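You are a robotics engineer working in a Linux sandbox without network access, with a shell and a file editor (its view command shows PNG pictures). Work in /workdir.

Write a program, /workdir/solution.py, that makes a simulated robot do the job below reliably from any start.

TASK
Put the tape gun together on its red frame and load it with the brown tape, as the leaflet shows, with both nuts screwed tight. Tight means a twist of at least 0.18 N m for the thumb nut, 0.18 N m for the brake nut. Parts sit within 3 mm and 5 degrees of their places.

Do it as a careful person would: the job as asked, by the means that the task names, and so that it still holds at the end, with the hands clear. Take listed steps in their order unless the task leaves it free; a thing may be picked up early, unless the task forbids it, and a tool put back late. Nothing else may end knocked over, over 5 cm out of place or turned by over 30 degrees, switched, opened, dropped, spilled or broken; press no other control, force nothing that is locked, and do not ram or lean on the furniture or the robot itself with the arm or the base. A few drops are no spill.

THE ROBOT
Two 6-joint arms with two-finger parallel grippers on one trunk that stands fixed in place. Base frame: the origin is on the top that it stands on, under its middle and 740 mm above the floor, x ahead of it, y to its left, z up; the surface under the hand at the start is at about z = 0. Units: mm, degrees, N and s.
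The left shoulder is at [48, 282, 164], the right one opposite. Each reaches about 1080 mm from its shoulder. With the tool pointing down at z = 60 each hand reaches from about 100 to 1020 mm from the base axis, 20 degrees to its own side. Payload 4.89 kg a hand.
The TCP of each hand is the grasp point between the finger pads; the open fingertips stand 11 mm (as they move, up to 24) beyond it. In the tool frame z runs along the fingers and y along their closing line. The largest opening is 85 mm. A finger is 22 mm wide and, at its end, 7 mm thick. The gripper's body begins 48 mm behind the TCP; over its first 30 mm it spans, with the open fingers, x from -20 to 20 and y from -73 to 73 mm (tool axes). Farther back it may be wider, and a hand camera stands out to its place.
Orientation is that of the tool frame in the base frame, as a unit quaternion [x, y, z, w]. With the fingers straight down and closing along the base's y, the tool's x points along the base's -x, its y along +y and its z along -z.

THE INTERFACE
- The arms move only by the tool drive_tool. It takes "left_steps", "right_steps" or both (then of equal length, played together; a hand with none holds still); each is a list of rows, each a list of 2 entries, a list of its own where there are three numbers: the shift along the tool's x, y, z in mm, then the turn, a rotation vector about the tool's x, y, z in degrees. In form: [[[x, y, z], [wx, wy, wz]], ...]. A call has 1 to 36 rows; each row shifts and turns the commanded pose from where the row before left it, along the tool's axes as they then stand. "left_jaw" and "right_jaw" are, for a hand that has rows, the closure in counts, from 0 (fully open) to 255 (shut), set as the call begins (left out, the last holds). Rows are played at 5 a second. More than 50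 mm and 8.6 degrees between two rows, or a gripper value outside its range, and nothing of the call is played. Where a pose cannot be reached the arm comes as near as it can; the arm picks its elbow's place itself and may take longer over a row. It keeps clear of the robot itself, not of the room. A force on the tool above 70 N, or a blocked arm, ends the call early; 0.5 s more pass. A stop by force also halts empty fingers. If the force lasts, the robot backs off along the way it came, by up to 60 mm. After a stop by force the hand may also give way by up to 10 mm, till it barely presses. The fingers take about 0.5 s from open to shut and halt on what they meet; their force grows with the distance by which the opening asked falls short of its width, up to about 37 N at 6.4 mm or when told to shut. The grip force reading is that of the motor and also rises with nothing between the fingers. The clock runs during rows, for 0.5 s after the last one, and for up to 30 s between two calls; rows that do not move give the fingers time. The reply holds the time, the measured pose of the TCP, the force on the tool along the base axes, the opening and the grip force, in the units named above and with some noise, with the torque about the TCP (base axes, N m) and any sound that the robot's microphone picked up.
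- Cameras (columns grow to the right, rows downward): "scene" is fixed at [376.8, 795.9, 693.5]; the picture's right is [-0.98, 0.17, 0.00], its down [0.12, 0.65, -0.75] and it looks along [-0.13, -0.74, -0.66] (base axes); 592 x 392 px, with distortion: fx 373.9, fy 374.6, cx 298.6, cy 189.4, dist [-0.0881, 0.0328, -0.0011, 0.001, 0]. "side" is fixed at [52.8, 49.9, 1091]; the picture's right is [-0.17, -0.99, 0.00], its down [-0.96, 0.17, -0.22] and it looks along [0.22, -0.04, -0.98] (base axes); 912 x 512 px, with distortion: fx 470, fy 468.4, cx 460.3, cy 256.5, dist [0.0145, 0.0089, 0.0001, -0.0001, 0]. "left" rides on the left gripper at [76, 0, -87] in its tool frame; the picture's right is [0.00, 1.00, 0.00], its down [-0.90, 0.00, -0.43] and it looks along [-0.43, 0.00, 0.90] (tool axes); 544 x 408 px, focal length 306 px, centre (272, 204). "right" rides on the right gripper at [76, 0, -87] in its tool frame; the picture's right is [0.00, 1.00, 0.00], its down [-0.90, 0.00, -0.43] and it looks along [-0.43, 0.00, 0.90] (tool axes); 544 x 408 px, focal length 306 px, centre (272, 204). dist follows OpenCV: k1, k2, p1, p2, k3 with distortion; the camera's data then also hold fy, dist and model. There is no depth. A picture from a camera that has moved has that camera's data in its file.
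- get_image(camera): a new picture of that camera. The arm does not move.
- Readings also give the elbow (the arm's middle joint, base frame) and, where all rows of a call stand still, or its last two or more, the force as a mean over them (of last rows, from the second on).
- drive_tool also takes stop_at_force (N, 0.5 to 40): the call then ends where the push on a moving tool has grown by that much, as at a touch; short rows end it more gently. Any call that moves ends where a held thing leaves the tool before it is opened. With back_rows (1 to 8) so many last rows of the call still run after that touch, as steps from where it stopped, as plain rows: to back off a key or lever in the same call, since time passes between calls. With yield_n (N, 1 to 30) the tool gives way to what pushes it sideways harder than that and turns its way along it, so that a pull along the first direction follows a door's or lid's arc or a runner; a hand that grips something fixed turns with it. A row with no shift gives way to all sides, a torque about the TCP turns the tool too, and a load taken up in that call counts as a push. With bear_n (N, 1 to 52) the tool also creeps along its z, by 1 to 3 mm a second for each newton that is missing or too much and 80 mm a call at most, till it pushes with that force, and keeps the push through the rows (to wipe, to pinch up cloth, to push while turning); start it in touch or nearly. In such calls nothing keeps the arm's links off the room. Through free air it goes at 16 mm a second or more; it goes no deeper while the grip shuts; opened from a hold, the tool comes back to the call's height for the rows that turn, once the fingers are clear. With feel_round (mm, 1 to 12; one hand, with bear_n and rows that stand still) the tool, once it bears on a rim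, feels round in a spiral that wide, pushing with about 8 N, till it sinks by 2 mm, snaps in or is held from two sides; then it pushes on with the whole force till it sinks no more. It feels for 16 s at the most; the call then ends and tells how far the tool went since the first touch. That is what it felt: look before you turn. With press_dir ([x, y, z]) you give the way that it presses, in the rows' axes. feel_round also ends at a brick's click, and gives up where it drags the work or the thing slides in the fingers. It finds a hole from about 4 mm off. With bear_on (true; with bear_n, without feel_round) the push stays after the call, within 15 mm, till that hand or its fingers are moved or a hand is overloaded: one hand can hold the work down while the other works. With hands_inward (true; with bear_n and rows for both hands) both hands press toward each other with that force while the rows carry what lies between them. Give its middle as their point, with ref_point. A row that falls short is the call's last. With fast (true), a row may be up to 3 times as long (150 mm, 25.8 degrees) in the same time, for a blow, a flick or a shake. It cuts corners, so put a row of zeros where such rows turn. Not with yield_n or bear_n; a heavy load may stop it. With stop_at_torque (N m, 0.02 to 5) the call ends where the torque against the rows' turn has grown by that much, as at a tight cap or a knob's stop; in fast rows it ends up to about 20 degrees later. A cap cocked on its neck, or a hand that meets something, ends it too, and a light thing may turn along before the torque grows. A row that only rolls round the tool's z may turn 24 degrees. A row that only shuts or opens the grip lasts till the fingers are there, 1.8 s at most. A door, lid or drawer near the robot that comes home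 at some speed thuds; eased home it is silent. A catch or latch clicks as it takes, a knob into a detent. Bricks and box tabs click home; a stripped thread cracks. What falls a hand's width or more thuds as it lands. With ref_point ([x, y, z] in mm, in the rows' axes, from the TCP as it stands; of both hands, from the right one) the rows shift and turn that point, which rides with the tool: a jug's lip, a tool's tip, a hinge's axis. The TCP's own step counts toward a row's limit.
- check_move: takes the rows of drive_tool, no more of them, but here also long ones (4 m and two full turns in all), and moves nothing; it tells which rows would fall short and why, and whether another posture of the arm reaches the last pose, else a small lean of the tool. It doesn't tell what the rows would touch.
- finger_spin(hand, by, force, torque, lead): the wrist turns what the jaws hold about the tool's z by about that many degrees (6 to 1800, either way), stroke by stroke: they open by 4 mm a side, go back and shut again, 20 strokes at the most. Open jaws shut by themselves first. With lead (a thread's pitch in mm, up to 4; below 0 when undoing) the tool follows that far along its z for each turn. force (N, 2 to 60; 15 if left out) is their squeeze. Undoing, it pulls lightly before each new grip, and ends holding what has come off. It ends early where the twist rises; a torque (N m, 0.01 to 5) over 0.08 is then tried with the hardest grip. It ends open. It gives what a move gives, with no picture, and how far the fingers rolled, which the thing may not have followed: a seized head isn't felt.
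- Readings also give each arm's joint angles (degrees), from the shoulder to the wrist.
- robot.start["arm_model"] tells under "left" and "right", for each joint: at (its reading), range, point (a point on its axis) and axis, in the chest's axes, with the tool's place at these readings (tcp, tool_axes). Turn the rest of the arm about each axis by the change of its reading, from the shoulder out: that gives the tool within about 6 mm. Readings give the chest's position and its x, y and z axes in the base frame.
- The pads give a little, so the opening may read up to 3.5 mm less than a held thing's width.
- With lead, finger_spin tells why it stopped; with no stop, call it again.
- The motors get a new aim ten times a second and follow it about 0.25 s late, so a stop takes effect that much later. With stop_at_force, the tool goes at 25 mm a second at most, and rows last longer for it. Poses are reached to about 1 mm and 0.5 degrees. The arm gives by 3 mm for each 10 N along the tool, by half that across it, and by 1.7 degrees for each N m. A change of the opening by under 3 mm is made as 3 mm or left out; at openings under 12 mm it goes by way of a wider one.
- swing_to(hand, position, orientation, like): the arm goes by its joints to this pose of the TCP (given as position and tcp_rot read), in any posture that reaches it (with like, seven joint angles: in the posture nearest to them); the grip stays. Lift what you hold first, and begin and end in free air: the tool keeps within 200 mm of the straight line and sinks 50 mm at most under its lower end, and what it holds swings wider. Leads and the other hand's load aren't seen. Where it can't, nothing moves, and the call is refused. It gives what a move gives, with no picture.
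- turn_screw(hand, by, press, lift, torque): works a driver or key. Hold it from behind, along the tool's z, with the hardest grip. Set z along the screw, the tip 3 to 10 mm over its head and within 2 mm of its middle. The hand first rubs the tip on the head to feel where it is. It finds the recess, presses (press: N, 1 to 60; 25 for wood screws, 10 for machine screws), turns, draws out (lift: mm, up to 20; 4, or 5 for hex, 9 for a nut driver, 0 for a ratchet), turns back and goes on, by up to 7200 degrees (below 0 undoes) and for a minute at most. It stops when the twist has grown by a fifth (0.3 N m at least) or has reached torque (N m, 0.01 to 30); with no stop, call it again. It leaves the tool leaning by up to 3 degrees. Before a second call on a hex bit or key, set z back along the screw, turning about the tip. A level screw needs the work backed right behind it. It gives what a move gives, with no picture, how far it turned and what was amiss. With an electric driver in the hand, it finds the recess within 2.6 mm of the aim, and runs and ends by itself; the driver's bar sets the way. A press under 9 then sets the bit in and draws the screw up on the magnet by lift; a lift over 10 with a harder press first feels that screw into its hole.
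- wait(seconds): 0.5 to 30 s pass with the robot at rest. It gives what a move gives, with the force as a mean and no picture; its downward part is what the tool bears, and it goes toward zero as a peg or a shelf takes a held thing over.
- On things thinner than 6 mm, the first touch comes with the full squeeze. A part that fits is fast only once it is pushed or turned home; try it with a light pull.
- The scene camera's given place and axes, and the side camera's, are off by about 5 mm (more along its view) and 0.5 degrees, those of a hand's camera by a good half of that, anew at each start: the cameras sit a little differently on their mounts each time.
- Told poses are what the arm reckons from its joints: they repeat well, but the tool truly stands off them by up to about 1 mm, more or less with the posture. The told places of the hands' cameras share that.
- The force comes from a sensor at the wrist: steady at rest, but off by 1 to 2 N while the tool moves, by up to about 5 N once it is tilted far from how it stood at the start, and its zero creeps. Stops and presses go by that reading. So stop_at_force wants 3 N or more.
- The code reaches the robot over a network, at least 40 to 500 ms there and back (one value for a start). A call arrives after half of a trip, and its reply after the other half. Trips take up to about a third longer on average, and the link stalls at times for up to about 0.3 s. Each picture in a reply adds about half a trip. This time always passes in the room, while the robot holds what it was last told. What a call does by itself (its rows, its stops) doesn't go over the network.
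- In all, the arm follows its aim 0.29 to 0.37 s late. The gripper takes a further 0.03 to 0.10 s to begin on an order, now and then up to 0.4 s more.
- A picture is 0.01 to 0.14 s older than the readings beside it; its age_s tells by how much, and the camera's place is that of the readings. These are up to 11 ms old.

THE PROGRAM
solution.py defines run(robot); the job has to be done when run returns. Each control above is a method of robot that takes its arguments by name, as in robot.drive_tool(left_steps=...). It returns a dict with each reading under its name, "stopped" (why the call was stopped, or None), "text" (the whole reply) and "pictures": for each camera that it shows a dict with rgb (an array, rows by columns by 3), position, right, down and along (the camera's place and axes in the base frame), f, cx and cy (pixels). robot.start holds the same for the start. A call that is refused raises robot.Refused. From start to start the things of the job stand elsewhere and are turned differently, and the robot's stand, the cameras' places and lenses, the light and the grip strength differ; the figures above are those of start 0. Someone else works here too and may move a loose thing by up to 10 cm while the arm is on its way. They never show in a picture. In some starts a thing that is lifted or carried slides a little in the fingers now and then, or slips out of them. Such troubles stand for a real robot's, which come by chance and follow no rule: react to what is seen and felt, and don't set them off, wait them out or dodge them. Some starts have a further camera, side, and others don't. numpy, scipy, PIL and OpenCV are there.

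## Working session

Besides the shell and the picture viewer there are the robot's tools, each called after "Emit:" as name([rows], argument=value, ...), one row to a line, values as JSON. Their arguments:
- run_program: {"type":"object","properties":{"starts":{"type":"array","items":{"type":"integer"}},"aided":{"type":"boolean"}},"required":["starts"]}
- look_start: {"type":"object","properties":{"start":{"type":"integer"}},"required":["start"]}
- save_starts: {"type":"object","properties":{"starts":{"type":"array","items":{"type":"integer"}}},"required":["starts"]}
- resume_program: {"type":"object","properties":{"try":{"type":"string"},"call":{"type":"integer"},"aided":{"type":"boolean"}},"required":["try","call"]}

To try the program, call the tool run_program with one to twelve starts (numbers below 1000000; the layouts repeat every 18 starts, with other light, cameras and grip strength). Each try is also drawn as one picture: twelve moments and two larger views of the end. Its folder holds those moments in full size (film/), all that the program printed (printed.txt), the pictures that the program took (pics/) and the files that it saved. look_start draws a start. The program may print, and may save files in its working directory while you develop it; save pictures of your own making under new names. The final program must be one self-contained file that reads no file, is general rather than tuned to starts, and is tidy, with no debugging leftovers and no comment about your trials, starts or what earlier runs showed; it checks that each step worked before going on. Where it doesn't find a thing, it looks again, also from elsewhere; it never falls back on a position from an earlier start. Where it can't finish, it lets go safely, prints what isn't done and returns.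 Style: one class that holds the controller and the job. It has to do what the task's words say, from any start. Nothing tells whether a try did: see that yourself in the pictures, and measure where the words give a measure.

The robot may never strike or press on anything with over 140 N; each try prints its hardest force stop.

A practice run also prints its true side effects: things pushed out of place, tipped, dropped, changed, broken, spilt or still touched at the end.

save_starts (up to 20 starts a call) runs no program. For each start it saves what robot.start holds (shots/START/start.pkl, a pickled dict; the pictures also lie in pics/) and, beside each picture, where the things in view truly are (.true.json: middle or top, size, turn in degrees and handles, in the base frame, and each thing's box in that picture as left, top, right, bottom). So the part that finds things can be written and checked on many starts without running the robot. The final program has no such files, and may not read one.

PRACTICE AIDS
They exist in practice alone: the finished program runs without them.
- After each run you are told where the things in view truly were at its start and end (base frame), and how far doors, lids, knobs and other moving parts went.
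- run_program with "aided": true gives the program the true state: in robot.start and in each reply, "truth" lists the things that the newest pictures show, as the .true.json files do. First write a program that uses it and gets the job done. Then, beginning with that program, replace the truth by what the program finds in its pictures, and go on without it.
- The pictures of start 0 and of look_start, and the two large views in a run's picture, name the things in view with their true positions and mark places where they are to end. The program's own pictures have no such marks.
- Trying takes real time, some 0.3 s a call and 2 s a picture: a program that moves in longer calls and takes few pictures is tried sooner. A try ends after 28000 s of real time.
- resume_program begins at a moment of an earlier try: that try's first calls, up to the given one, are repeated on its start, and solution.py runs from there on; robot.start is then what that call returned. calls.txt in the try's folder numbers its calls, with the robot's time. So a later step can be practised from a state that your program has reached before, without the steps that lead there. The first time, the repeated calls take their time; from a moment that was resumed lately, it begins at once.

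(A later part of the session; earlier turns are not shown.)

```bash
        pose, score = self.find(name, views, spreads=(ON_TABLE, ANYHOW))
        if score > FOUND:
            self.note(name, pose)

    def searches(self):
        """Sets of views in which to look for lost parts: first where they last were, then all over the table."""
        for point in [point for point in self.lost.values() if point is not None]:
            yield self.views_of((*point[:2], 20), 340, (0.3, 0.7))
        for stances in OUTLOOKS:
            yield self.outlooks(stances)

    def search(self, due):
        """Looks for all lost parts; the one that is due next may have dropped onto its pin."""
        for views in self.searches():
            for view in views:
                self.review(view)
            for name in list(self.lost):
                pose, score = self.find(name, views)
                threaded, threaded_score = self.find_on_pin(name, views) if name == due else (None, 0)
                if threaded_score > max(score, FOUND):
                    self.note(name, threaded)
                elif score > 0.7 * FOUND:
                    self.study(name, pose)
            if not self.lost:
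                return
        self.lost.clear()

    # ------------------------------------------------------------ choosing a grasp

    def station_costs(self, hand, poses, openings, name, solid):
        """How awkward it is to come straight down to each tool pose and to work the jaws on a part there; infinite if it cannot be done.

        The open hand must clear the part itself only if that is `solid`."""
        lines = np.array([raised(pose, height) for pose in poses for height in (0, 14, 32, 100)])
        links, room, balls = self.bulk(hand, lines, openings[0])
        shut = self.bulk(hand, lines, openings[1])[2][:, FIRST_WRIST_BALL:]
        gaps = np.min([self.gaps(balls[:, FIRST_WRIST_BALL:], () if solid else (name,)), self.gaps(shut, (name,)),
                       12 * (shut[..., 2] - shut[..., 3]).min(1)], 0).reshape(-1, 4).min(1)
        spare = self.room(hand, links, room, balls).reshape(-1, 4).min(1)
        rolls = np.array([stance_of(self.base[hand], SIDE[hand], pose)[3] for pose in poses])
        barred = [any(other == hand and norm((pose - spot)[:2, 3]) < 25 and apart(pose, spot)[1] < 20
                      for other, spot in self.barred) for pose in poses]
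        costs = 3 * np.maximum(10 - gaps, 0) + 0.6 * np.maximum(35 - spare, 0) + 0.05 * np.abs(rolls)
        return np.where((spare < 0) | (gaps < 0.5) | barred, np.inf, costs)

    def holds(self, name, grasp, flip, pitch, place):
        """The twins of a part as it lies and the grasps on them from which the hand can stand it at a place and rise from it."""
        holds = [(twin, grasp_pose(name, grasp, flip, pitch, self.places[name] @ twin, place)) for twin in twins(name)]
        holds = [(twin, pose) for twin, pose in holds if pose is not None and abs(pitch) <= grasp.pitch]
        if holds:
            balls = hand_balls(grasp.width + RELEASE)
            rising = np.array([np.c_[carry(raised(place @ holds[0][1], height), balls[:, :3]), balls[:, 3]] for height in range(0, 90, 10)])
            return holds if shape_gaps(SHAPES[name], place, rising).min() > 0.5 else []
        return []

    def plans(self, name, places, pitches):
        """Ways to take a part and stand it at one of the places, which differ only in their turn; the cheapest first."""
        plans = []
        for (order, grasp), flip, pitch in itertools.product(enumerate(PARTS[name].grasps), (1, -1), pitches):
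            holds, costs_there = self.holds(name, grasp, flip, pitch, places[0]), {}
            for hand, margin in itertools.product(SIDE if holds else (), (22, 11)):
                opening = min(grasp.width + margin, 85)
                picks = [self.places[name] @ twin @ pose for twin, pose in holds]
                here = self.station_costs(hand, picks, (opening, grasp.width), name, solid=True)
                for k in np.argsort(here)[:min(3, np.isfinite(here).sum())]:
                    twin, pose = holds[k]
                    key = hand, *np.round(pose[:3, 3])
                    if key not in costs_there:
                        costs_there[key] = self.station_costs(hand, places @ pose, (grasp.width + RELEASE, grasp.width), name, solid=False)
                    slant = max(abs(pitch), 180 - tilt_of(picks[k]))
                    holes_hidden = name == 'pistol grip' and flip < 0
                    cost = here[k] + costs_there[key].min() + 0.6 * slant + 1.8 * (22 - margin) + 30 * order + 25 * holes_hidden
                    plans.append(Plan(cost, hand, twin @ pose, grasp.width, opening, places[costs_there[key].argmin()] @ inverse(twin)))
        return sorted((plan for plan in plans if np.isfinite(plan.cost)), key=lambda plan: plan.cost)

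    def seats(self, name):
        return self.seat(name) @ np.array([upright(0, 0, 0, turn) for turn in range(0, 360, PARTS[name].repeat)])

    def free_spots(self, name, near, up):
        """For a few spots on the table with much room all round, the poses at which a part can rest there with a direction up."""
        spots = np.array([(x, y, 10, SHAPES[name]['radius']) for x in range(160, 560, 40) for y in range(-320, 321, 40)], float)
        clear = np.min([norm(spots[:, :2] - base, axis=1) - 290 for base in self.base.values()] +
                       [distance - sign * spots[:, axis] - 130 for axis, sign, distance, _ in self.edges], 0) > 0
        gaps = np.min([self.gaps(spots[:, None], (name,))] +
                      [shape_gaps(SHAPES[other], raised(self.seat(other), -PARTS[other].seat[2]), spots) for other in PARTS], 0)
        order = np.argsort(norm(spots[:, :2] - near[:2], axis=1) - 10 * gaps)
        chosen = distinct(SHAPES[name], [rigid((*spots[k, :2], 0)) for k in order if clear[k] and gaps[k] > 5], 4, 70)
        return [spot @ np.array([upright(0, 0, 0, turn) for turn in range(0, 360, 15)]) @ resting(name, up) for spot in chosen]

    def stations(self, name, plan):
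        return [raised(pose @ plan.grasp, height) for pose in (self.places[name], plan.place) for height in (0, 110)]

    def goals(self, name, aside):
        """Where to take a part and with what pitches of the hand: to its seat, else nearer to upright, else to a handier spot."""
        if not aside:
            yield self.seats(name), (0,)
            yield self.seats(name), (-12, 12, -24, 24)
        rank, present_up = nearest_rest(name, self.places[name])
        for up in [*itertools.chain(*PARTS[name].rests[:rank]), present_up]:
            for pitches in ((0,), (-15, 15, -30, 30, -45, 45, -60, 60)):
                for places in self.free_spots(name, self.places[name][:3, 3], up):
                    yield places, pitches

    def choose(self, name, aside=False):
        for places, pitches in self.goals(name, aside):
            for plan in self.plans(name, places, pitches)[:20]:
                if self.parks(plan.hand, self.stations(name, plan)):
                    return plan
        return None

    @contextmanager
    def supposing(self, places):
        known, self.places = self.places, places
        try:
            yield
        finally:
            self.places = known

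    def obstacle(self, name):
        """A loose part that has to be set aside because it keeps the hands from this one, or this one would touch it or shut it in."""
        seat, others = self.seat(name), [other for other in self.loose() if other != name]
        for other in others:
            points = carry(self.places[other], SHAPES[other]['points'])
            gap = shape_gaps(SHAPES[name], seat, np.c_[points[:, :2], np.tile((seat[2, 3] + 2, 0), (len(points), 1))]).min()
            if gap < 22 and points[:, 2].max() > seat[2, 3] - 5:
                return other
            if gap < 40:
                with self.supposing({**self.places, name: seat}):
                    plans = self.plans(other, self.seats(other), (0,))
                if (not plans or plans[0].cost > 50) and self.choose(other, aside=True):
                    return other
        if not self.choose(name):
            for other in sorted(others, key=lambda other: apart(self.places[other], self.places[name])[0])[:3]:
                with self.supposing({thing: pose for thing, pose in self.places.items() if thing != other}):
                    if self.choose(name):
                        return other
        return None

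    # ------------------------------------------------------------ moving a part

    def approach(self, name, aside):
        """Brings a hand over a part and sees that it is still there; returns the plan for it."""
        for _ in range(4):
            plan, known = self.choose(name, aside), self.places[name]
            if not plan:
                self.barred.clear()
                self.lose(name)
                raise RuntimeError(f'no hand can get at the {name}')
            hand, pose = plan.hand, known @ plan.grasp
            self.make_room(hand, self.stations(name, plan))
            if self.opening(hand) < 80:
                self.jaws(hand, 85)
            self.travel(hand, raised(self.above(hand, pose), 24))
            view, before = self.look(hand), dict(self.places)
            if not self.sight(name, view):
                raise RuntimeError(f'the {name} is not where it was')
            self.review(view, but=name)
            if all(shift_of(SHAPES[other], self.places[other], before[other]) < 5 for other in self.loose()):
                return plan
        raise RuntimeError(f'the {name} does not stay in one place')

    def pick_up(self, name, plan):
        hand, pose = plan.hand, self.places[name] @ plan.grasp
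        over = raised(pose, self.aim[hand][2, 3] - pose[2, 3])
        if not self.reachable(hand, [over, *straight(over, pose, 20)]):
            self.barred.append((hand, pose))
            raise RuntimeError(f'the hand cannot go down to the {name}')
        self.jaws(hand, plan.opening)
        self.move(hand, over)
        if self.lower(hand, pose) > 2.5:
            self.barred.append((hand, pose))
            raise RuntimeError(f'the fingers met something on the way down to the {name}')
        self.jaws(hand, 0)
        if abs(self.opening(hand) - plan.width) > 4:
            self.jaws(hand, self.opening(hand) + RELEASE)
            self.barred.append((hand, pose))
            raise RuntimeError(f'the fingers did not close on the {name} as they should')
        held = inverse(self.tool(hand)) @ self.places.pop(name)
        held[1, 3] = inverse(plan.grasp)[1, 3]
        self.load[hand] = Load(name, held, self.opening(hand))
        self.rise(hand)
        self.check_load(hand, self.look(hand), inverse(plan.grasp))

    def check_load(self, hand, view, wanted):
        """Measures how a part sits in the fingers, and objects if that is far from what is wanted."""
        name, held, _ = load = self.load[hand]
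        shape, tool, close = SHAPES[name], view['tool'], {**view, 'free': np.ones_like(view['free'])}
        covers = self.covers(view, name)[:1]
        guesses = [tool @ held, tool @ wanted, *distinct(shape, slides(close, shape, tool @ held, covers), 4, 3)]
        fits = [self.refine(name, [view], tool @ held, AS_GRASPED, (3, 2, 1.5), tool)]
        fits += [self.refine(name, [view], guess, SLID, (4, 3, 2, 1.5), tool) for guess in guesses]
        worth = [matched + edge_scores(close, shape, pose, np.zeros((1, 2)), covers)[0][0] for pose, matched in fits]
        best = np.argmax([value - 0.1 * (k > 0) - 0.01 * shift_of(shape, fits[k][0], tool @ held) for k, value in enumerate(worth)])
        if worth[best] < 0.75:
            raise RuntimeError(f'the {name} does not show where it should be in the fingers')
        held = nearest_twin(name, inverse(tool) @ fits[best][0], held)
        self.load[hand] = load._replace(pose=held)
        if norm(carry(held - wanted, shape['centre'])) > 10 or apart(held, wanted)[1] > 10:
            raise RuntimeError(f'the {name} has slid too far in the fingers')

    def let_go(self, hand):
        self.move(hand, raised(self.tool(hand), 0.8))
        name, held, _ = self.load.pop(hand)
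        self.places[name] = self.tool(hand) @ held
        self.jaws(hand, self.opening(hand) + RELEASE)
        self.rise(hand)

    def put_down(self, hand, choices):
        """Stands a hand's load on the table, at the handiest place of the first set that has one."""
        name, held, width = self.load[hand]
        for places in choices:
            poses = places @ inverse(held)
            costs = self.station_costs(hand, poses, (width + RELEASE, width), name, solid=False)
            costs += [0.1 * apart(pose, self.tool(hand))[1] for pose in poses]
            pose = poses[costs.argmin()]
            if np.isfinite(costs.min()) and self.parks(hand, [pose, self.above(hand, pose)]):
                self.make_room(hand, [pose, self.above(hand, pose)])
                self.travel(hand, self.above(hand, pose))
                self.lower(hand, raised(pose, -4), force=6)
                return self.let_go(hand)
        raise RuntimeError(f'there is no room to put the {name} down')

    def put_on_pin(self, name, plan):
        """Threads a held part onto its pin as far as it goes, lets go of it and tells how far above its seat that was."""
        hand, part, wanted = plan.hand, PARTS[name], inverse(plan.grasp)
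        travel, local = part.pin - part.seat[2], inverse(self.seat(name)) @ plan.place

        def target():
            return self.seat(name) @ local @ inverse(self.load[hand].pose)

        def aim():
            view = self.look(hand)
            self.check_load(hand, view, wanted)
            self.follow_frame(view)

        self.travel(hand, self.above(hand, target()))
        for nudge in ((0, 0), (0, 0), (1.6, 0), (-1.6, 0)):
            aim()
            over = raised(target(), travel + 8) @ rigid((*nudge, 0))
            self.move(hand, raised(over, self.aim[hand][2, 3] - over[2, 3]))
            self.move(hand, over)
            short = self.lower(hand, raised(over, -travel - 9.5)) - 1.5
            if short < 9.6:
                break
            if short < travel - 10:
                aim()
                height = (inverse(self.seat(name)) @ self.tool(hand) @ self.load[hand].pose)[2, 3]
                if height < travel - 16:
                    break
            self.move(hand, raised(over, 4))
        else:
            raise RuntimeError(f'the {name} does not go onto its pin')
        self.let_go(hand)
        return short

    def inspect(self, name, hand):
        """Looks at a part that was let go on its pin, and tells how far above its seat it shows."""
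        self.jaws(hand, 85)
        view = self.look(hand)
        self.follow_frame(view)
        pose, score = self.find_on_pin(name, [view])
        if score < 0.8 * FOUND:
            self.lose(name)
            raise RuntimeError(f'the {name} does not show on its pin')
        self.places[name] = pose
        return (inverse(self.seat(name)) @ pose)[2, 3]

    def transfer(self, name, aside):
        """Takes a part to its pin or to a better place on the table, and tells whether it is home."""
        plan = self.approach(name, aside)
        self.pick_up(name, plan)
        if norm((plan.place - self.seat(name))[:2, 3]) > 5:
            self.put_down(plan.hand, [plan.place[None]])
            return False
        felt = self.put_on_pin(name, plan)
        return self.inspect(name, plan.hand) < 3.5 and abs(felt) < 2 and not PARTS[name].lead

    # ------------------------------------------------------------ seating a part

    def hover(self, name, grasp, opening):
        """Brings the handier hand over a part on its pin; returns it and its pose for a grasp on that part at the seat."""
        choices = []
        for hand, flip in itertools.product(SIDE, (1, -1)):
            poses = self.seats(name) @ grasp_pose(name, grasp, flip, 0, np.eye(4), np.eye(4))
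            costs = self.station_costs(hand, poses, (opening, grasp.width), name, solid=False)
            choices += [(cost + 0.1 * sum(apart(pose, self.tool(hand))), hand, pose) for cost, pose in zip(costs, poses)]
        cost, hand, pose = min(choices, key=lambda choice: choice[0])
        if not np.isfinite(cost):
            self.barred.clear()
            raise RuntimeError(f'no hand can get at the {name} on its pin')
        local = inverse(self.seat(name)) @ pose
        self.make_room(hand, [pose, raised(pose, 110)])
        self.travel(hand, self.above(hand, pose))
        self.follow_frame(self.look(hand))
        self.jaws(hand, opening)
        pose = self.seat(name) @ local
        self.move(hand, self.above(hand, pose))
        return hand, pose

    def press(self, name):
        """Presses a part down its pin with the fingertips and checks that it is at its seat's height."""
        (x, opening), top = PARTS[name].press, heights(SHAPES[name], np.eye(4))[1]
        hand, pose = self.hover(name, Grasp((x, 0, top), Y, opening, 0), opening)
        height = self.lower(hand, raised(pose, -8), force=15) - 8
        self.rise(hand)
        if height < -3:
            self.lose(name)
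            raise RuntimeError(f'the {name} is not on its pin')
        self.places[name] = raised(self.seat(name), height) @ turn_toward(self.seat(name), self.places[name])
        if height > 2.5:
            raise RuntimeError(f'the {name} stays {height:.0f} mm above its seat')

    def screw_down(self, name):
        """Turns a nut that sits on its stud until it is tight."""
        part = PARTS[name]
        grasp, height = part.grasps[0]._replace(depth=2.7), (inverse(self.seat(name)) @ self.places[name])[2, 3]
        hand, pose = self.hover(name, grasp, grasp.width + 12)
        if self.lower(hand, raised(pose, np.clip(height, 0, 7))) > 3:
            raise RuntimeError(f'the fingers met something on the way down to the {name}')
        for _ in range(4):
            self.reply = self.robot.finger_spin(hand=hand, by=1800, force=15, torque=TWIST, lead=part.lead)
            self.aim[hand], reason = self.tool(hand), self.reply['stopped']
            if reason:
                break
        self.rise(hand)
        if 'torque asked for' not in (reason or ''):
            self.inspect(name, hand)
            raise RuntimeError(f'the {name} does not tighten')

    # ------------------------------------------------------------ the whole

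    def free_hands(self):
        """Lifts both hands clear and stands on the table what they still hold."""
        for hand in SIDE:
            self.rise(hand)
        for hand, (name, held, _) in list(self.load.items()):
            pose = self.tool(hand) @ held
            self.put_down(hand, self.free_spots(name, pose[:3, 3], nearest_rest(name, pose)[1]))

    def advance(self, name):
        """Takes the next step toward fitting a part, and tells whether it is fitted."""
        self.free_hands()
        if name not in self.places:
            self.lost.setdefault(name, None)
        if self.lost:
            self.search(name)
        if name not in self.places:
            raise RuntimeError(f'the {name} is nowhere to be seen')
        if not self.is_on_pin(name):
            obstacle = self.obstacle(name)
            return self.transfer(obstacle or name, aside=bool(obstacle))
        if PARTS[name].lead:
            self.screw_down(name)
        self.press(name)
        return True

    def install(self, name):
        for _ in range(ATTEMPTS):
            try:
                if self.advance(name):
                    self.places[name] = self.seat(name) @ turn_toward(self.seat(name), self.places[name])
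                    self.done.append(name)
                    self.barred.clear()
                    return
            except (RuntimeError, self.robot.Refused) as setback:
                print(f'Fitting the {name}: {setback}.')
        raise RuntimeError(f'the {name} could not be fitted')

    def withdraw(self):
        for _ in range(3):
            with suppress(RuntimeError, self.robot.Refused):
                self.free_hands()
                for hand in sorted(SIDE, key=lambda hand: self.tool(hand)[2, 3]):
                    if self.tool(hand)[2, 3] < 300:
                        self.travel(hand, tool_poses(self.base[hand], SIDE[hand], HOME)[0])
                return

    def run(self):
        try:
            self.survey()
            for name in PARTS:
                self.install(name)
        except (RuntimeError, self.robot.Refused) as trouble:
            print(f'Stopped: {trouble}. Not fitted: {", ".join(name for name in PARTS if name not in self.done)}.')
        self.withdraw()


def run(robot):
    TapeGunJob(robot).run()
E
sed -i 's/^from collections import namedtuple/from collections import namedtuple\nfrom contextlib import contextmanager, suppress/' dev/g.py
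sed -i 's/^FIRST_HAND_BALL = 34/FIRST_WRIST_BALL, FIRST_HAND_BALL = 23, 34/' dev/arm.py; cat /tmp/p.py /tmp/p2.py; cat dev/build.sh
```

```text
import sys,time; sys.path.insert(0,'/workdir/dev')
from lib import *
def setup(k,upto=None):
    j=TapeGunJob(Stub()); T=TT[k]; F=tpose(T['tape gun frame']); c=T['tape gun frame']['centre']
    j.places={'frame':F,'board':F,'leaflet':tpose(T['leaflet'])}
    j.edges=[(0,1,c[0]+300,True),(1,1,c[1]+604,False),(1,-1,-c[1]+580,True)]
    for n in PARTS: j.note(n,tpose(T[n]))
    for n in PARTS:
        if n==upto or upto is None: break
        j.places[n]=j.seat(n); j.done.append(n)
    return j
if __name__=='__main__':
  for k,n in ((2,'brake disc'),(13,'tape hub'),(17,'brake disc'),(1,'wiper flap'),(5,'thumb nut'),(12,'thumb nut'),(0,'parcel tape')):
    j=setup(k,n); print(k,n,j.places[n][:3,3],j.edges[2])
    for pit in ((0,),(-24,24),(-45,45)):
        P=j.plans(n,j.seat(n),range(0,360,PARTS[n]['repeat']),pit)
        print('  ',pit,len(P),[(round(c),h,len(j.parks(h,[raised(q@g,z) for q in (j.places[n],pl) for z in (0,110)]))) for c,h,g,o,pl in P[:5]])
    for h in SIDE:
        po=np.array([j.places[n]@upright(0,0,0,t)@grasp_pose(n,0,0) for t in range(0,360,45)])
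        l,r,b=j.bulk(h,po,50); print('  ',h,j.room(h,l,r,b).round(),capsule_gaps(b,MAST[None]).min((1,2)).round(),j.gaps(b).round())
import sys; sys.path.insert(0,'/tmp')
from p import *
for k in range(18):
    j=setup(k); o=f'{k}'
    for n in PARTS:
        for it in range(4):
          try:
            ob=j.obstacle(n); m=ob or n
            p=j.choose(m,bool(ob)); st=stance_of(j.base[p['hand']],SIDE[p['hand']],p['stations'][0]); j.places[m]=p['place']
            if abs(st[4])>1 or not p['final'] or p['opening']<PARTS[m]['grasp'][4]+20: o+=f" |{m} {p['hand'][0]} p{st[4]:.0f} o{p['opening']-PARTS[m]['grasp'][4]:.0f}"+('' if p['final'] else f" ->{p['place'][:2,3].round()}")
            if p['final']: break
          except RuntimeError as e: o+=f' |{m} NONE'; break
        j.places[n]=j.seat(n); j.done.append(n)
    print(o)
#!/bin/bash
cd /workdir; cat dev/g.py dev/arm.py dev/parts.py dev/vision.py dev/job.py "$@" > solution.py; python3 -m py_compile solution.py
```

```bash
cd /workdir; ls; ls dev; wc -l dev/*.py; cat dev/build.sh
```

```text
__pycache__
dev
pics
runs
shots
solution.py
start0
arm.py
base.py
build.sh
data.py
e1.py
e2.py
e3.py
e4.py
e5.py
e6.py
e7.py
fitdev.py
g.py
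geo.py
job.py
lib.py
log.py
m_frame.py
m_frame2.py
m_parts.py
moves.py
parts.py
t_gamma.py
tile.py
truth.pkl
vision.py
x.py
   131 dev/arm.py
    40 dev/base.py
    13 dev/data.py
    11 dev/e1.py
    19 dev/e2.py
    29 dev/e3.py
    19 dev/e4.py
    49 dev/e5.py
    40 dev/e6.py
     8 dev/e7.py
    49 dev/fitdev.py
   205 dev/g.py
   133 dev/geo.py
   822 dev/job.py
    52 dev/lib.py
    62 dev/log.py
    40 dev/m_frame.py
    35 dev/m_frame2.py
    48 dev/m_parts.py
    11 dev/moves.py
   137 dev/parts.py
    14 dev/t_gamma.py
    27 dev/tile.py
   218 dev/vision.py
    39 dev/x.py
  2251 total
#!/bin/bash
cd /workdir; cat dev/g.py dev/arm.py dev/parts.py dev/vision.py dev/job.py "$@" > solution.py; python3 -m py_compile solution.py
```

```bash
cd /workdir; cat dev/g.py dev/arm.py
```

```text
import itertools
from collections import namedtuple
from contextlib import contextmanager, suppress

import cv2
import numpy as np
from numpy.linalg import inv as inverse, norm
from scipy.spatial.transform import Rotation


def rigid(place=(0, 0, 0), turn=(0, 0, 0)):
    """A pose as a 4 x 4 matrix, from a place (mm) and a rotation vector (degrees)."""
    pose = np.eye(4)
    pose[:3, :3] = cv2.Rodrigues(np.radians(np.asarray(turn, float)))[0]
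    pose[:3, 3] = place
    return pose


def upright(x, y, z=0.0, yaw=0.0):
    return rigid((x, y, z), (0, 0, yaw))


def carry(pose, points):
    return np.asarray(points, float) @ pose[:3, :3].T + pose[:3, 3]


def turn_of(pose):
    return Rotation.from_matrix(pose[:3, :3]).as_rotvec(degrees=True)


def yaw_of(pose):
    return float(np.degrees(np.arctan2(pose[1, 0] - pose[0, 1], pose[0, 0] + pose[1, 1])))


def tilt_of(pose):
    return float(np.degrees(np.arccos(np.clip(pose[2, 2], -1, 1))))


def raised(pose, height):
    return rigid((0, 0, height)) @ pose


def apart(pose, other):
    """The distance (mm) and the angle (degrees) between two poses."""
    step = inverse(pose) @ other
    return norm(step[:3, 3]), norm(turn_of(step))


def eased(rows):
    """Shares of a way for a move that starts and ends gently and is no faster than one of so many even rows."""
    shares = np.linspace(0, 1, int(1.5 * rows) + 2)[1:]
    return shares ** 2 * (3 - 2 * shares)


def straight(start, end, step, gently=True):
    """Poses along the line between two poses, at most `step` mm apart."""
    way, (distance, angle) = inverse(start) @ end, apart(start, end)
    rows = max(distance / step, angle / 5)
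    shares = eased(rows) if gently else np.linspace(0, 1, int(rows) + 2)[1:]
    return [start @ rigid(share * way[:3, 3], share * turn_of(way)) for share in shares]


def unit(vectors):
    return vectors / (norm(vectors, axis=-1, keepdims=True) + 1e-12)


def circle(radius, x=0.0, y=0.0, corners=36):
    angles = np.arange(corners) * 2 * np.pi / corners
    radius = radius * (1 + (np.pi / corners) ** 2 / 3)
    return np.stack([x + radius * np.cos(angles), y + radius * np.sin(angles)], 1)


def box(x0, x1, y0, y1):
    return np.array([[x0, y0], [x1, y0], [x1, y1], [x0, y1]], float)


def rounded(corners, radii):
    """An anticlockwise convex outline with its corners rounded off."""
    corners, outline = np.asarray(corners, float), []
    for corner, before, after, radius in zip(corners, np.roll(corners, 1, 0), np.roll(corners, -1, 0), radii):
        back, ahead = unit(before - corner), unit(after - corner)
        half = np.arccos(back @ ahead) / 2
        centre = corner + unit(back + ahead) * radius / np.sin(half)
        angles = np.arctan2(back[0], -back[1]) + np.linspace(0, np.pi - 2 * half, 5)
        outline.append(centre + radius * np.c_[np.cos(angles), np.sin(angles)])
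    return np.concatenate(outline)


def loft(*rings, use='tsb'):
    """A convex solid through anticlockwise (outline, height) rings; `use` names its edges: top, side, bottom."""
    levels = [np.c_[outline, np.full(len(outline), float(height))] for outline, height in rings]
    up = np.tile([0.0, 0.0, 1.0], (len(levels[0]), 1))
    bands = [unit(np.cross(np.roll(low, -1, 0) - low, high - low)) for low, high in zip(levels, levels[1:])]
    faces = [-up, *bands, up]
    rims = [(level, np.roll(level, -1, 0), faces[k], faces[k + 1]) for k, level in enumerate(levels)]
    edges = {'b': rims[:1], 't': rims[1:],
             's': [(levels[k], levels[k + 1], band, np.roll(band, 1, 0)) for k, band in enumerate(bands)]}
    corners, normals = np.concatenate(levels), np.concatenate([*bands, up[:1], -up[:1]])
    return {'corners': corners, 'normals': normals, 'offsets': (normals @ corners.T).max(1),
            'edges': [np.stack(group, 1) for key in use for group in edges[key]]}


def prism(outline, low, high, use='tsb'):
    return loft((outline, low), (outline, high), use=use)


def mark(outline, height, facing=1.0):
    """The rim of a hole in a level face."""
    points = np.c_[outline, np.full(len(outline), height)]
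    normal = np.tile([0.0, 0.0, facing], (len(points), 1))
    return {'edges': [np.stack([points, np.roll(points, -1, 0), normal, 0 * normal], 1)]}


def model(*pieces, spacing=2.0):
    """Points along the pieces' edges, each with its direction and the normals of its two faces."""
    edges = np.concatenate([e for piece in pieces for e in piece['edges']])
    counts = np.maximum(1, np.round(norm(edges[:, 1] - edges[:, 0], axis=1) / spacing)).astype(int)
    share = np.concatenate([(np.arange(n) + 0.5) / n for n in counts])[:, None]
    start, end, face_a, face_b = np.repeat(edges, counts, 0).transpose(1, 0, 2)
    solids = [piece for piece in pieces if 'normals' in piece]
    corners = np.concatenate([solid['corners'] for solid in solids])
    centre = (corners.min(0) + corners.max(0)) / 2
    return {'points': start + share * (end - start), 'along': unit(end - start), 'face_a': face_a, 'face_b': face_b,
            'sharp': (face_a * face_b).sum(1) < 0.8, 'solids': solids, 'corners': corners, 'centre': centre,
            'radius': norm(corners - centre, axis=1).max()}


def shift_of(shape, pose, other):
    """How far a shape's corners lie apart at two poses, at the most."""
    return norm(carry(pose - other, shape['corners']), axis=1).max()


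def distinct(shape, poses, count, spacing):
    """The first few of the poses that lie well apart."""
    chosen = []
    for pose in poses:
        if len(chosen) < count and all(shift_of(shape, pose, other) > spacing for other in chosen):
            chosen.append(pose)
    return chosen


def heights(shape, pose):
    """The heights of a shape's lowest and highest corners."""
    levels = carry(pose, shape['corners'])[:, 2]
    return levels.min(), levels.max()


def shape_gaps(shape, pose, balls):
    """The gap from each ball (x, y, z, radius) to a shape, or 40 mm if it is wider."""
    centres, gaps = carry(inverse(pose), balls[..., :3]), np.full(balls.shape[:-1], 40.0)
    near = norm(centres - shape['centre'], axis=-1) - balls[..., 3] < shape['radius'] + 40
    outside = [(centres[near] @ solid['normals'].T - solid['offsets']).max(1) for solid in shape['solids']]
    gaps[near] = np.minimum(np.min(outside, 0) - balls[near][:, 3], 40)
    return gaps


def hidden(solids, points, eye, grow=-0.15):
    """Which of the points one of the solids hides from the eye."""
    result = np.zeros(len(points), bool)
    for solid in solids:
        start = solid['normals'] @ eye - solid['offsets'] - grow
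        end = points @ solid['normals'].T - solid['offsets'] - grow
        crossing = start / np.where(np.abs(start - end) < 1e-9, 1e-9, start - end)
        enter = np.where((start > 0) & (end <= 0), crossing, 0).max(1)
        leave = np.where((start <= 0) & (end > 0), crossing, 1).min(1)
        result |= ~((start > 0) & (end > 0)).any(1) & (enter < leave)
    return result


def project(view, points):
    """Pixels of points given in the camera's frame."""
    return view['centre'] + view['focal'] * points[..., :2] / np.maximum(points[..., 2:], 1.0)


def visible_edges(shape, seen_at, view, covers=()):
    """Indices of a shape's edge points that show; poses are given in the camera's frame."""
    eye = inverse(seen_at)[:3, 3]
    sight = unit(eye - shape['points'])
    front_a, front_b = (sight * shape['face_a']).sum(1) > 0, (sight * shape['face_b']).sum(1) > 0
    index = np.flatnonzero((front_a != front_b) | (front_a & shape['sharp']))
    local = carry(seen_at, shape['points'][index])
    pixels = project(view, local)
    height, width = view['image'].shape[:2]
    keep = (local[:, 2] > 20) & (pixels > 4).all(1) & (pixels < (width - 5, height - 5)).all(1)
    keep &= ~hidden(shape['solids'], shape['points'][index], eye) | ~shape['face_b'][index].any(1)
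    for solids, pose in covers:
        keep &= ~hidden(solids, carry(inverse(pose), local), inverse(pose)[:3, 3], grow=0.7)
    return index[keep]


def find_edges(view, pixels, tangents, reach):
    """For each point, the normal, the way along it to the likeliest edge (px) and that edge's strength."""
    normals = np.stack([tangents[:, 1], -tangents[:, 0]], 1)
    steps = np.arange(-reach - 1.5, reach + 1.51, 0.5)
    line = pixels[:, None] + steps[None, :, None] * normals[:, None]
    profile = sum(cv2.remap(view['image'], (line + side * tangents[:, None]).astype(np.float32), None,
                            cv2.INTER_CUBIC, borderMode=cv2.BORDER_REPLICATE) for side in (-1, 0, 1)) / 3
    slope = norm((profile[:, 2:] - profile[:, :-2]).reshape(len(pixels), len(steps) - 2, -1), axis=2)
    middle, before, after = slope[:, 1:-1], slope[:, :-2], slope[:, 2:]
    steps = steps[2:-2]
    worth = np.where((middle >= before) & (middle > after), np.sqrt(middle), 0) * np.exp(-0.8 * (steps / reach) ** 2)
    best = np.arange(len(pixels)), worth.argmax(1)
    bend = np.minimum(before[best] - 2 * middle[best] + after[best], -1e-6)
    shift = steps[best[1]] + 0.25 * np.clip((before[best] - after[best]) / bend, -1, 1)
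    return normals, shift, np.where(worth[best] > 0, middle[best], 0)


# ---------------------------------------------------------------- the arms' kinematics and bulk

SIDE = {'left': 1, 'right': -1}
OTHER = {'left': 'right', 'right': 'left'}
SHOULDER_Z, UPPER_ARM, FOREARM, WRIST_OFFSET, WRIST_LINK, WRIST_TO_TCP = 164.0, 425.0, 392.0, 134.0, 100.0, 242.0
FIRST_WRIST_BALL, FIRST_HAND_BALL = 23, 34
POINTING_DOWN = np.diag([-1.0, 1.0, -1.0, 1.0])
CAMERA_MOUNT = rigid((76, 0, -86.8), (0, -25.48, 0)) @ rigid(turn=(0, 0, 90))
MAST = np.array([[0, 0, 0, 0, 0, 30, 48], [-50, 0, 92, 38, 0, 92, 30], [0, 0, 100, -150, 0, 820, 24],
                 [-130, -30, 860, -130, 30, 860, 75]], float)


def fingertip(opening):
    """How far the fingertips stand beyond the TCP."""
    return 24 - 61.4 * (1 - np.sqrt(1 - ((opening / 2 - 7.2) / 57.15) ** 2))


def finger_solids(opening):
    """The gripper as it hides things from its own camera, in the tool's frame."""
    half, tip = opening / 2, fingertip(opening)
    solids = [prism(box(-20, 20, -42, 42), -100, -48)]
    for side in (-1, 1):
        def span(x, near, far):
            return box(-x, x, *sorted((side * near, side * far)))
        solids += [prism(span(11.3, half, half + 8), tip - 38, tip), prism(span(9, half + 7, half + 13), tip - 38, tip - 5),
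                   loft((span(20, 4, 74), -90), (span(19, half - 1, half + 36), tip - 36))]
    return solids


def hand_balls(opening):
    """The gripper and its camera as balls (x, y, z, radius) in the tool's frame."""
    half, tip = opening / 2, fingertip(opening)
    balls = [(0, 0, -100, 42), (0, 0, -135, 42), (81, 0, -99, 25), (52, 0, -118, 14), (-42, 0, -102, 24)]
    for side in (-1, 1):
        balls += [(0, side * 16, -68, 22)]
        for x in (-8, 8):
            balls += [(x, side * (half + 3.5), tip - 3.5, 3.7), (1.3 * x, side * (half + 10), tip - 45, 10),
                      (x, side * (half + 26), tip - 53, 9), (1.3 * x, side * (57 + half / 5), -66 - half / 2, 11)]
            balls += [(0.75 * x, side * (half + 6.5), tip - back, 6) for back in (11, 20, 29)]
    return np.array(balls)


def tool_poses(base, side, stances):
    """Tool poses of stances: heading and reach from the arm's base, height, and roll, pitch and lean of the tool."""
    heading, reach, height, roll, pitch, lean = np.atleast_2d(stances).T
    cos, sin = np.cos(np.radians(heading)), np.sin(np.radians(heading))
    poses = np.tile(np.eye(4), (len(heading), 1, 1))
    poses[:, :3, :3] = Rotation.from_euler('ZYX', np.c_[heading + roll, 180 + pitch, lean], degrees=True).as_matrix()
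    poses[:, :3, 3] = np.c_[base[0] + reach * cos + side * WRIST_OFFSET * sin,
                            base[1] + reach * sin - side * WRIST_OFFSET * cos, height]
    return poses


def stance_of(base, side, pose):
    away = pose[:2, 3] - base
    reach = np.sqrt(max(away @ away - WRIST_OFFSET ** 2, 1.0))
    heading = np.degrees(np.arctan2(away[1], away[0]) + side * np.arctan2(WRIST_OFFSET, reach))
    yaw, pitch, lean = np.degrees([np.arctan2(-pose[1, 0], -pose[0, 0]), np.arcsin(pose[2, 0]), np.arctan2(-pose[2, 1], -pose[2, 2])])
    return np.array([heading, reach, pose[2, 3], (yaw - heading + 180) % 360 - 180, pitch, lean])


def skeleton(base, side, poses):
    """An arm's links as capsules (start, end, radius) at each tool pose, and the room left in its joints (degrees)."""
    axis = poses[:, :3, 2]
    wrist = poses[:, :3, 3] - WRIST_TO_TCP * axis
    foot, up = np.tile(np.r_[base, 0.0], (len(poses), 1)), np.array([0.0, 0.0, 1.0])
    away = (wrist - foot)[:, :2]
    distance = norm(away, axis=1)
    heading = np.arctan2(away[:, 1], away[:, 0]) + side * np.arcsin(np.minimum(WRIST_OFFSET / distance, 1))
    out = np.c_[np.cos(heading), np.sin(heading), 0 * heading]
    inward = side * np.cross(out, up)
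    link = unit(np.cross(axis, -side * inward))
    knuckle = wrist - WRIST_LINK * link
    shoulder = foot + SHOULDER_Z * up
    ahead, above = ((knuckle - shoulder) * out).sum(1), knuckle[:, 2] - SHOULDER_Z
    bend = np.arccos(np.clip((ahead ** 2 + above ** 2 - UPPER_ARM ** 2 - FOREARM ** 2) / (2 * UPPER_ARM * FOREARM), -1, 1))
    lean = np.arctan2(ahead, above) - np.arctan2(FOREARM * np.sin(bend), UPPER_ARM + FOREARM * np.cos(bend))
    elbow = shoulder + UPPER_ARM * (np.sin(lean)[:, None] * out + np.cos(lean)[:, None] * up)
    roll = np.arctan2((np.cross(link, poses[:, :3, 0]) * axis).sum(1), -(link * poses[:, :3, 0]).sum(1))
    room = np.min([172 - np.degrees(np.abs(roll)), np.degrees(bend) - 16, 160 - np.degrees(bend), distance - 160,
                   55 - np.degrees(np.abs(np.arcsin((axis * inward).sum(1))))], 0)
    links = [(foot, shoulder, 66), (shoulder, shoulder + 150 * inward, 62),
             (shoulder + 138 * inward, elbow + 138 * inward, 52), (elbow + 150 * inward, elbow + 10 * inward, 62),
             (elbow + 7 * inward, knuckle - 127 * inward, 42), (knuckle - 137 * inward, knuckle, 42),
             (knuckle - 12 * link, wrist, 42), (wrist - 12 * axis, wrist + 100 * axis, 42)]
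    return np.stack([np.c_[a, b, np.full(len(poses), r)] for a, b, r in links], 1), room


def arm_balls(links, poses, hand):
    """Balls that fill the links from the shoulder outward, followed by the hand's balls."""
    balls = []
    for link, count in zip(links.transpose(1, 0, 2)[1:], (3, 8, 3, 9, 4, 3, 4)):
        share = np.linspace(0, 1, count)[None, :, None]
        centres = link[:, None, :3] * (1 - share) + link[:, None, 3:6] * share
        balls.append(np.concatenate([centres, np.broadcast_to(link[:, None, 6:], (len(poses), count, 1))], 2))
    centres = hand[:, :3] @ poses[:, :3, :3].transpose(0, 2, 1) + poses[:, None, :3, 3]
    balls.append(np.concatenate([centres, np.broadcast_to(hand[:, 3:], (len(poses), len(hand), 1))], 2))
    return np.concatenate(balls, 1)


def capsule_gaps(balls, capsules):
    """Gaps between balls (poses, n, 4) and capsules (poses or 1, m, 7), as (poses, n, m)."""
    start, span = capsules[:, None, :, :3], (capsules[..., 3:6] - capsules[..., :3])[:, None]
    offset = balls[:, :, None, :3] - start
    share = np.clip((offset * span).sum(-1) / ((span * span).sum(-1) + 1e-9), 0, 1)
    return norm(offset - share[..., None] * span, axis=-1) - balls[:, :, None, 3] - capsules[:, None, :, 6]


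def arm_capsules(base, side, pose):
    """A whole arm at a tool pose as capsules."""
    hand = [np.r_[carry(pose, [start, end]).ravel(), radius]
            for start, end, radius in (((0, 0, -95), (0, 0, -35), 70), ((40, 0, -105), (81, 0, -99), 27))]
    return np.concatenate([skeleton(base, side, pose[None])[0][0], hand])


def capsule_balls(capsules):
    share = np.linspace(0, 1, 9)[:, None, None]
    return (capsules[:, [0, 1, 2, 6]] * (1 - share) + capsules[:, 3:] * share).reshape(-1, 4)


def stance_path(base, side, corners, step):
    """Tool poses through stances, about `step` mm apart, slowing at each corner."""
    stances = []
    for start, end in zip(corners, corners[1:]):
        heading, reach, height, roll, pitch, lean = change = end - start
        distance = norm([np.radians(heading) * (max(start[1], end[1]) + 60), reach, height])
        rows = max(distance / step, max(abs(heading + roll) + abs(pitch) + abs(lean), abs(heading)) * 5.5 / step)
        stances += [start + share * change for share in eased(rows)] if rows > 0.02 or not stances else []
    return tool_poses(base, side, stances)
```

```bash
cd /workdir; cat dev/parts.py
```

```text
# ---------------------------------------------------------------- the parts, each in its own frame, standing on z = 0

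def bore(radius, height, x=0.0, sunk=0.0):
    """Both rims of a hole through a part, `sunk` below its faces."""
    rim = circle(radius, x, corners=20)
    return {'edges': mark(rim, height - sunk)['edges'] + mark(rim, sunk, -1.0)['edges']}


def nut(knob, boss, hole):
    brass = {**prism(circle(boss, corners=24), 0, 5.4, use='sb'), 'bare': True}
    return model(prism(circle(knob), 5.4, 16), brass, bore(hole, 16), spacing=1.5)


def pin(x, y, radius, top, taper, tip):
    return loft((circle(radius, x, y, 16), 16), (circle(radius, x, y, 16), top - taper), (circle(tip, x, y, 16), top), use='ts')


def tube(inner, outer, height):
    inside, outside = circle(inner, corners=16), circle(outer, corners=16)
    staves = [prism([inside[k - 1], outside[k - 1], outside[k], inside[k]], 0, height, use='') for k in range(16)]
    return [*staves, {'edges': prism(circle(outer, corners=60), 0, height)['edges']}, mark(circle(inner), height)]


def rib(x, y):
    return loft((box(-x, x, -y, y), 3), (box(-x, x, -y, y), 44), (box(-min(x, 33.2), min(x, 33.2), -min(y, 33.2), min(y, 33.2)), 51), use='ts')


PLATE = rounded([(-87, -16), (41, -16), (69, 54), (53, 103.8), (5, 99.8), (-87, 20)], (8.7, 7.8, 18.5, 19.7, 18.8, 8.5))
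FRAME = model(prism(PLATE, 12, 15.8, use='t'), prism(box(-12, 36, -12, 12), 16, 23.7, use='t'),
              loft((box(-77, -69, -4, 4), 16), (box(-77, -69, -4, 4), 61.7), (box(-75.4, -70.6, -2.4, 2.4), 66), use='ts'),
              pin(-40, 0, 3, 76, 4.3, 2.1), pin(0, 0, 3, 86, 1, 2), pin(24, 0, 3, 76, 4.3, 2.1), pin(35, 70, 4, 92, 1, 3))
BOARD = box(-109, 91, -37, 123)

SHAPES = {
    'frame': FRAME,
    'board': model(prism(BOARD, 0, 12, use='t')),
    'rest': model(prism(box(-64.5, -52.5, -25, 25), 0, 12), prism(box(5.5, 17.5, -25, 25), 0, 12)),
    'leaflet': model(loft((box(-210, 210, 0, 193), 0), (box(-210, 210, 188, 193), 265)), spacing=8),
    'wiper flap': model(prism(box(-8, 8, -8, 8), 0, 51), mark(box(-4.4, 4.4, -4.4, 4.4), 51), mark(box(-4.4, 4.4, -4.4, 4.4), 0, -1.0),
                        prism(box(-1.5, 1.5, 8, 30), 2, 50, use='tb'),
                        prism([(-1.5, 30), (1.5, 30), (-6.1, 52.2), (-9, 50.9)], 2, 50)),
    'pressure roller': model(prism(circle(13.95), 0, 51), bore(5, 51), bore(3.5, 51, sunk=1.5)),
    'pistol grip': model(prism(box(-10.8, 34.7, -12, 12), 0, 44), bore(3.7, 44), bore(3.7, 44, 24),
                         prism([(-5.2, -11.5), (17.6, -119), (50.3, -114), (46, -70), (30.5, -11.5)], 1.5, 31.5)),
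    'cheek bar': model(prism(box(-85, 38, -14, 14), 0, 4), bore(3.6, 4, -40), bore(3.6, 4), bore(3.6, 4, 24)),
    'thumb nut': nut(13.72, 8.2, 3.55),
    'tape hub': model(prism(circle(42, corners=48), 0, 3, use='tb'), prism(circle(11), 3, 52, use='ts'), bore(6.5, 52),
                      rib(37.4, 1.95), rib(1.95, 37.4)),
    'parcel tape': model(*tube(38, 49, 48), mark(circle(41), 48), spacing=3),
    'brake disc': model(prism(circle(16), 0, 10), bore(5.8, 10), bore(4.5, 10, sunk=1.4), spacing=1.5),
    'brake nut': nut(17.62, 10, 4.55),
}

X, Y, Z = np.eye(3)
ROUND = 15

# The pads close along `axis` on a `point` of the part, where it is `width` wide, and reach up to `depth` past that point.
# They may go `undercut` below the part, and the hand may be pitched by up to `pitch` against the part's upright.
Grasp = namedtuple('Grasp', 'point axis width depth undercut pitch', defaults=(0, 90))
# seat: the part's place on the frame; pin: the height of what it goes onto; repeat: the turn after which it looks the same;
# rests: the directions that may point up when it lies about, in order of how often it must be tipped to stand upright;
# press: where along x, and how far apart, the fingertips press it home; two_faced: either face may be up; lead: its thread's pitch.
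Part = namedtuple('Part', 'colour seat pin repeat grasps rests press two_faced lead', defaults=([[Z]], (0, 14), False, 0))

# In the leaflet's order.
PARTS = {
    'wiper flap': Part('blue', (-73, 0, 16), 66, 360, [Grasp((0, 0, 36), X, 16, 14), Grasp((0, 0, 25.5), Z, 51, 7)],
                       [[Z], [Y], [(1, 0.017, 0), (-1, -0.295, 0), -Z]], (0, 0)),
    'pressure roller': Part('black', (-40, 0, 16), 76, ROUND, [Grasp((0, 0, 36), X, 28, 14), Grasp((0, 0, 25.5), Z, 51, 10)],
                            [[Z], [Y]], two_faced=True),
    'pistol grip': Part('black', (0, 0, 24), 86, 360, [Grasp((21, -48, 16.5), (1, 0.222, 0), 39, 10.5), Grasp((21, -48, 16.5), Z, 30, 11)],
                        [[Z], [-Y], [(1, 0.266, 0), (-1, -0.137, 0), (0, 0.119, -1)]], (12, 14)),
    'cheek bar': Part('red', (0, 0, 68), 86, 360, [Grasp((-22, 0, 2), Y, 28, 9, undercut=9), Grasp((-22, 0, 2), Y, 28, 2)], press=(-8, 14)),
    'thumb nut': Part('black', (0, 0, 72), 86, ROUND, [Grasp((0, 0, 10.7), X, 28, 6.7), Grasp((0, 0, 8), Z, 16, 9)],
                      [[Z], [Y], [-Z]], lead=1.0),
    'tape hub': Part('white', (35, 70, 16), 92, 90, [Grasp((0, 0, 40), (1, 1, 0), 27, 14, pitch=0), Grasp((18.7, 18.7, 36), (1, -1, 0), 55.6, 12)],
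                     [[Z], [(1, 1, 0.5)]]),
    'parcel tape': Part('brown', (35, 70, 19), 92, ROUND, [Grasp((43.4, 0, 41), X, 11.5, 10), Grasp((0, 0, 24), Z, 48, 0)],
                        [[Z], [Y]], (0, 80), two_faced=True),
    'brake disc': Part('yellow', (35, 70, 68), 92, ROUND, [Grasp((0, 0, 5), X, 32, 3.5), Grasp((0, 0, 5), Z, 10, 9)],
                       [[Z], [Y]], two_faced=True),
    'brake nut': Part('green', (35, 70, 78), 92, ROUND, [Grasp((0, 0, 10.7), X, 36, 6.7), Grasp((0, 0, 8), Z, 16, 9)],
                      [[Z], [Y], [-Z]], lead=1.25),
}
COLOURS = {'frame': 'red', 'board': 'brown', 'rest': 'brown', **{name: part.colour for name, part in PARTS.items()}}
LEAFLET_FRONT = [(box(-210, 210, 0, 50), 1), (box(-210, 210, -14, -2), -0.5), (box(210, 240, 0, 25), -0.4), (box(-240, -210, 0, 25), -0.4)]


def twins(name):
    """The turns of a part after which it looks the same."""
    faces = [np.eye(4)] + [rigid((0, 0, 2 * SHAPES[name]['centre'][2]), (180, 0, 0))] * PARTS[name].two_faced
    return [upright(0, 0, 0, turn) @ face for face in faces for turn in range(0, 360, PARTS[name].repeat)]


def turn_toward(pose, other):
    """The turn about a pose's own z that brings it nearest to another."""
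    return upright(0, 0, 0, yaw_of(inverse(pose) @ other))


def nearest_twin(name, pose, like):
    """Of the poses in which a part looks the same, the one nearest to `like`."""
    pose = max((pose @ twin for twin in twins(name)), key=lambda twin: (twin * like)[:3, :3].sum())
    return pose @ turn_toward(pose, like) if PARTS[name].repeat == ROUND else pose


def resting(name, up):
    """A part's pose on the table, its middle over the origin, with one of its directions pointing up."""
    up = unit(np.asarray(up, float))
    pose = rigid(turn=unit(np.cross(up, Z) + 1e-6 * X) * np.degrees(np.arccos(up[2])))
    return rigid((*-carry(pose, SHAPES[name]['centre'])[:2], -heights(SHAPES[name], pose)[0])) @ pose


def nearest_rest(name, pose):
    """How often a part at a pose must be tipped to stand upright, and the part's direction that would point up on the table."""
    rests = [(rank, twin[:3, :3] @ unit(np.asarray(up, float))) for rank, ups in enumerate(PARTS[name].rests) for up in ups for twin in twins(name)]
    return max(rests, key=lambda rest: rest[1] @ pose[2, :3])


def grasp_pose(name, grasp, flip, pitch, start, end):
    """The tool's pose in a part's frame, pitched when the part is at `end` and clear of the ground at both poses, if there is one."""
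    across = flip * unit(np.asarray(grasp.axis, float))
    ahead = unit(np.cross(end[2, :3], across))
    axes = np.c_[ahead, across, np.cross(ahead, across)] @ rigid(turn=(0, pitch, 0))[:3, :3]
    offsets, depths = np.arange(-9.0, 10, 1.5), grasp.depth
    for pose in (start, end):
        x_rise, y_rise, z_rise = pose[2, :3] @ axes
        if z_rise > -0.4 or abs(y_rise) > 0.36:
            return None
        room = carry(pose, grasp.point)[2] - heights(SHAPES[name], pose)[0] + grasp.undercut - 0.9
        room -= 11 * abs(x_rise) + (grasp.width / 2 + 7) * abs(y_rise)
        depths = np.minimum(depths, (room - offsets * x_rise) / -z_rise)
    best = np.argmax(depths - 0.4 * np.abs(offsets))
    pose = rigid(grasp.point + axes @ (-offsets[best], 0, depths[best] - fingertip(grasp.width)))
    pose[:3, :3] = axes
    return pose if depths[best] >= min(grasp.depth, 0.8) else None
```

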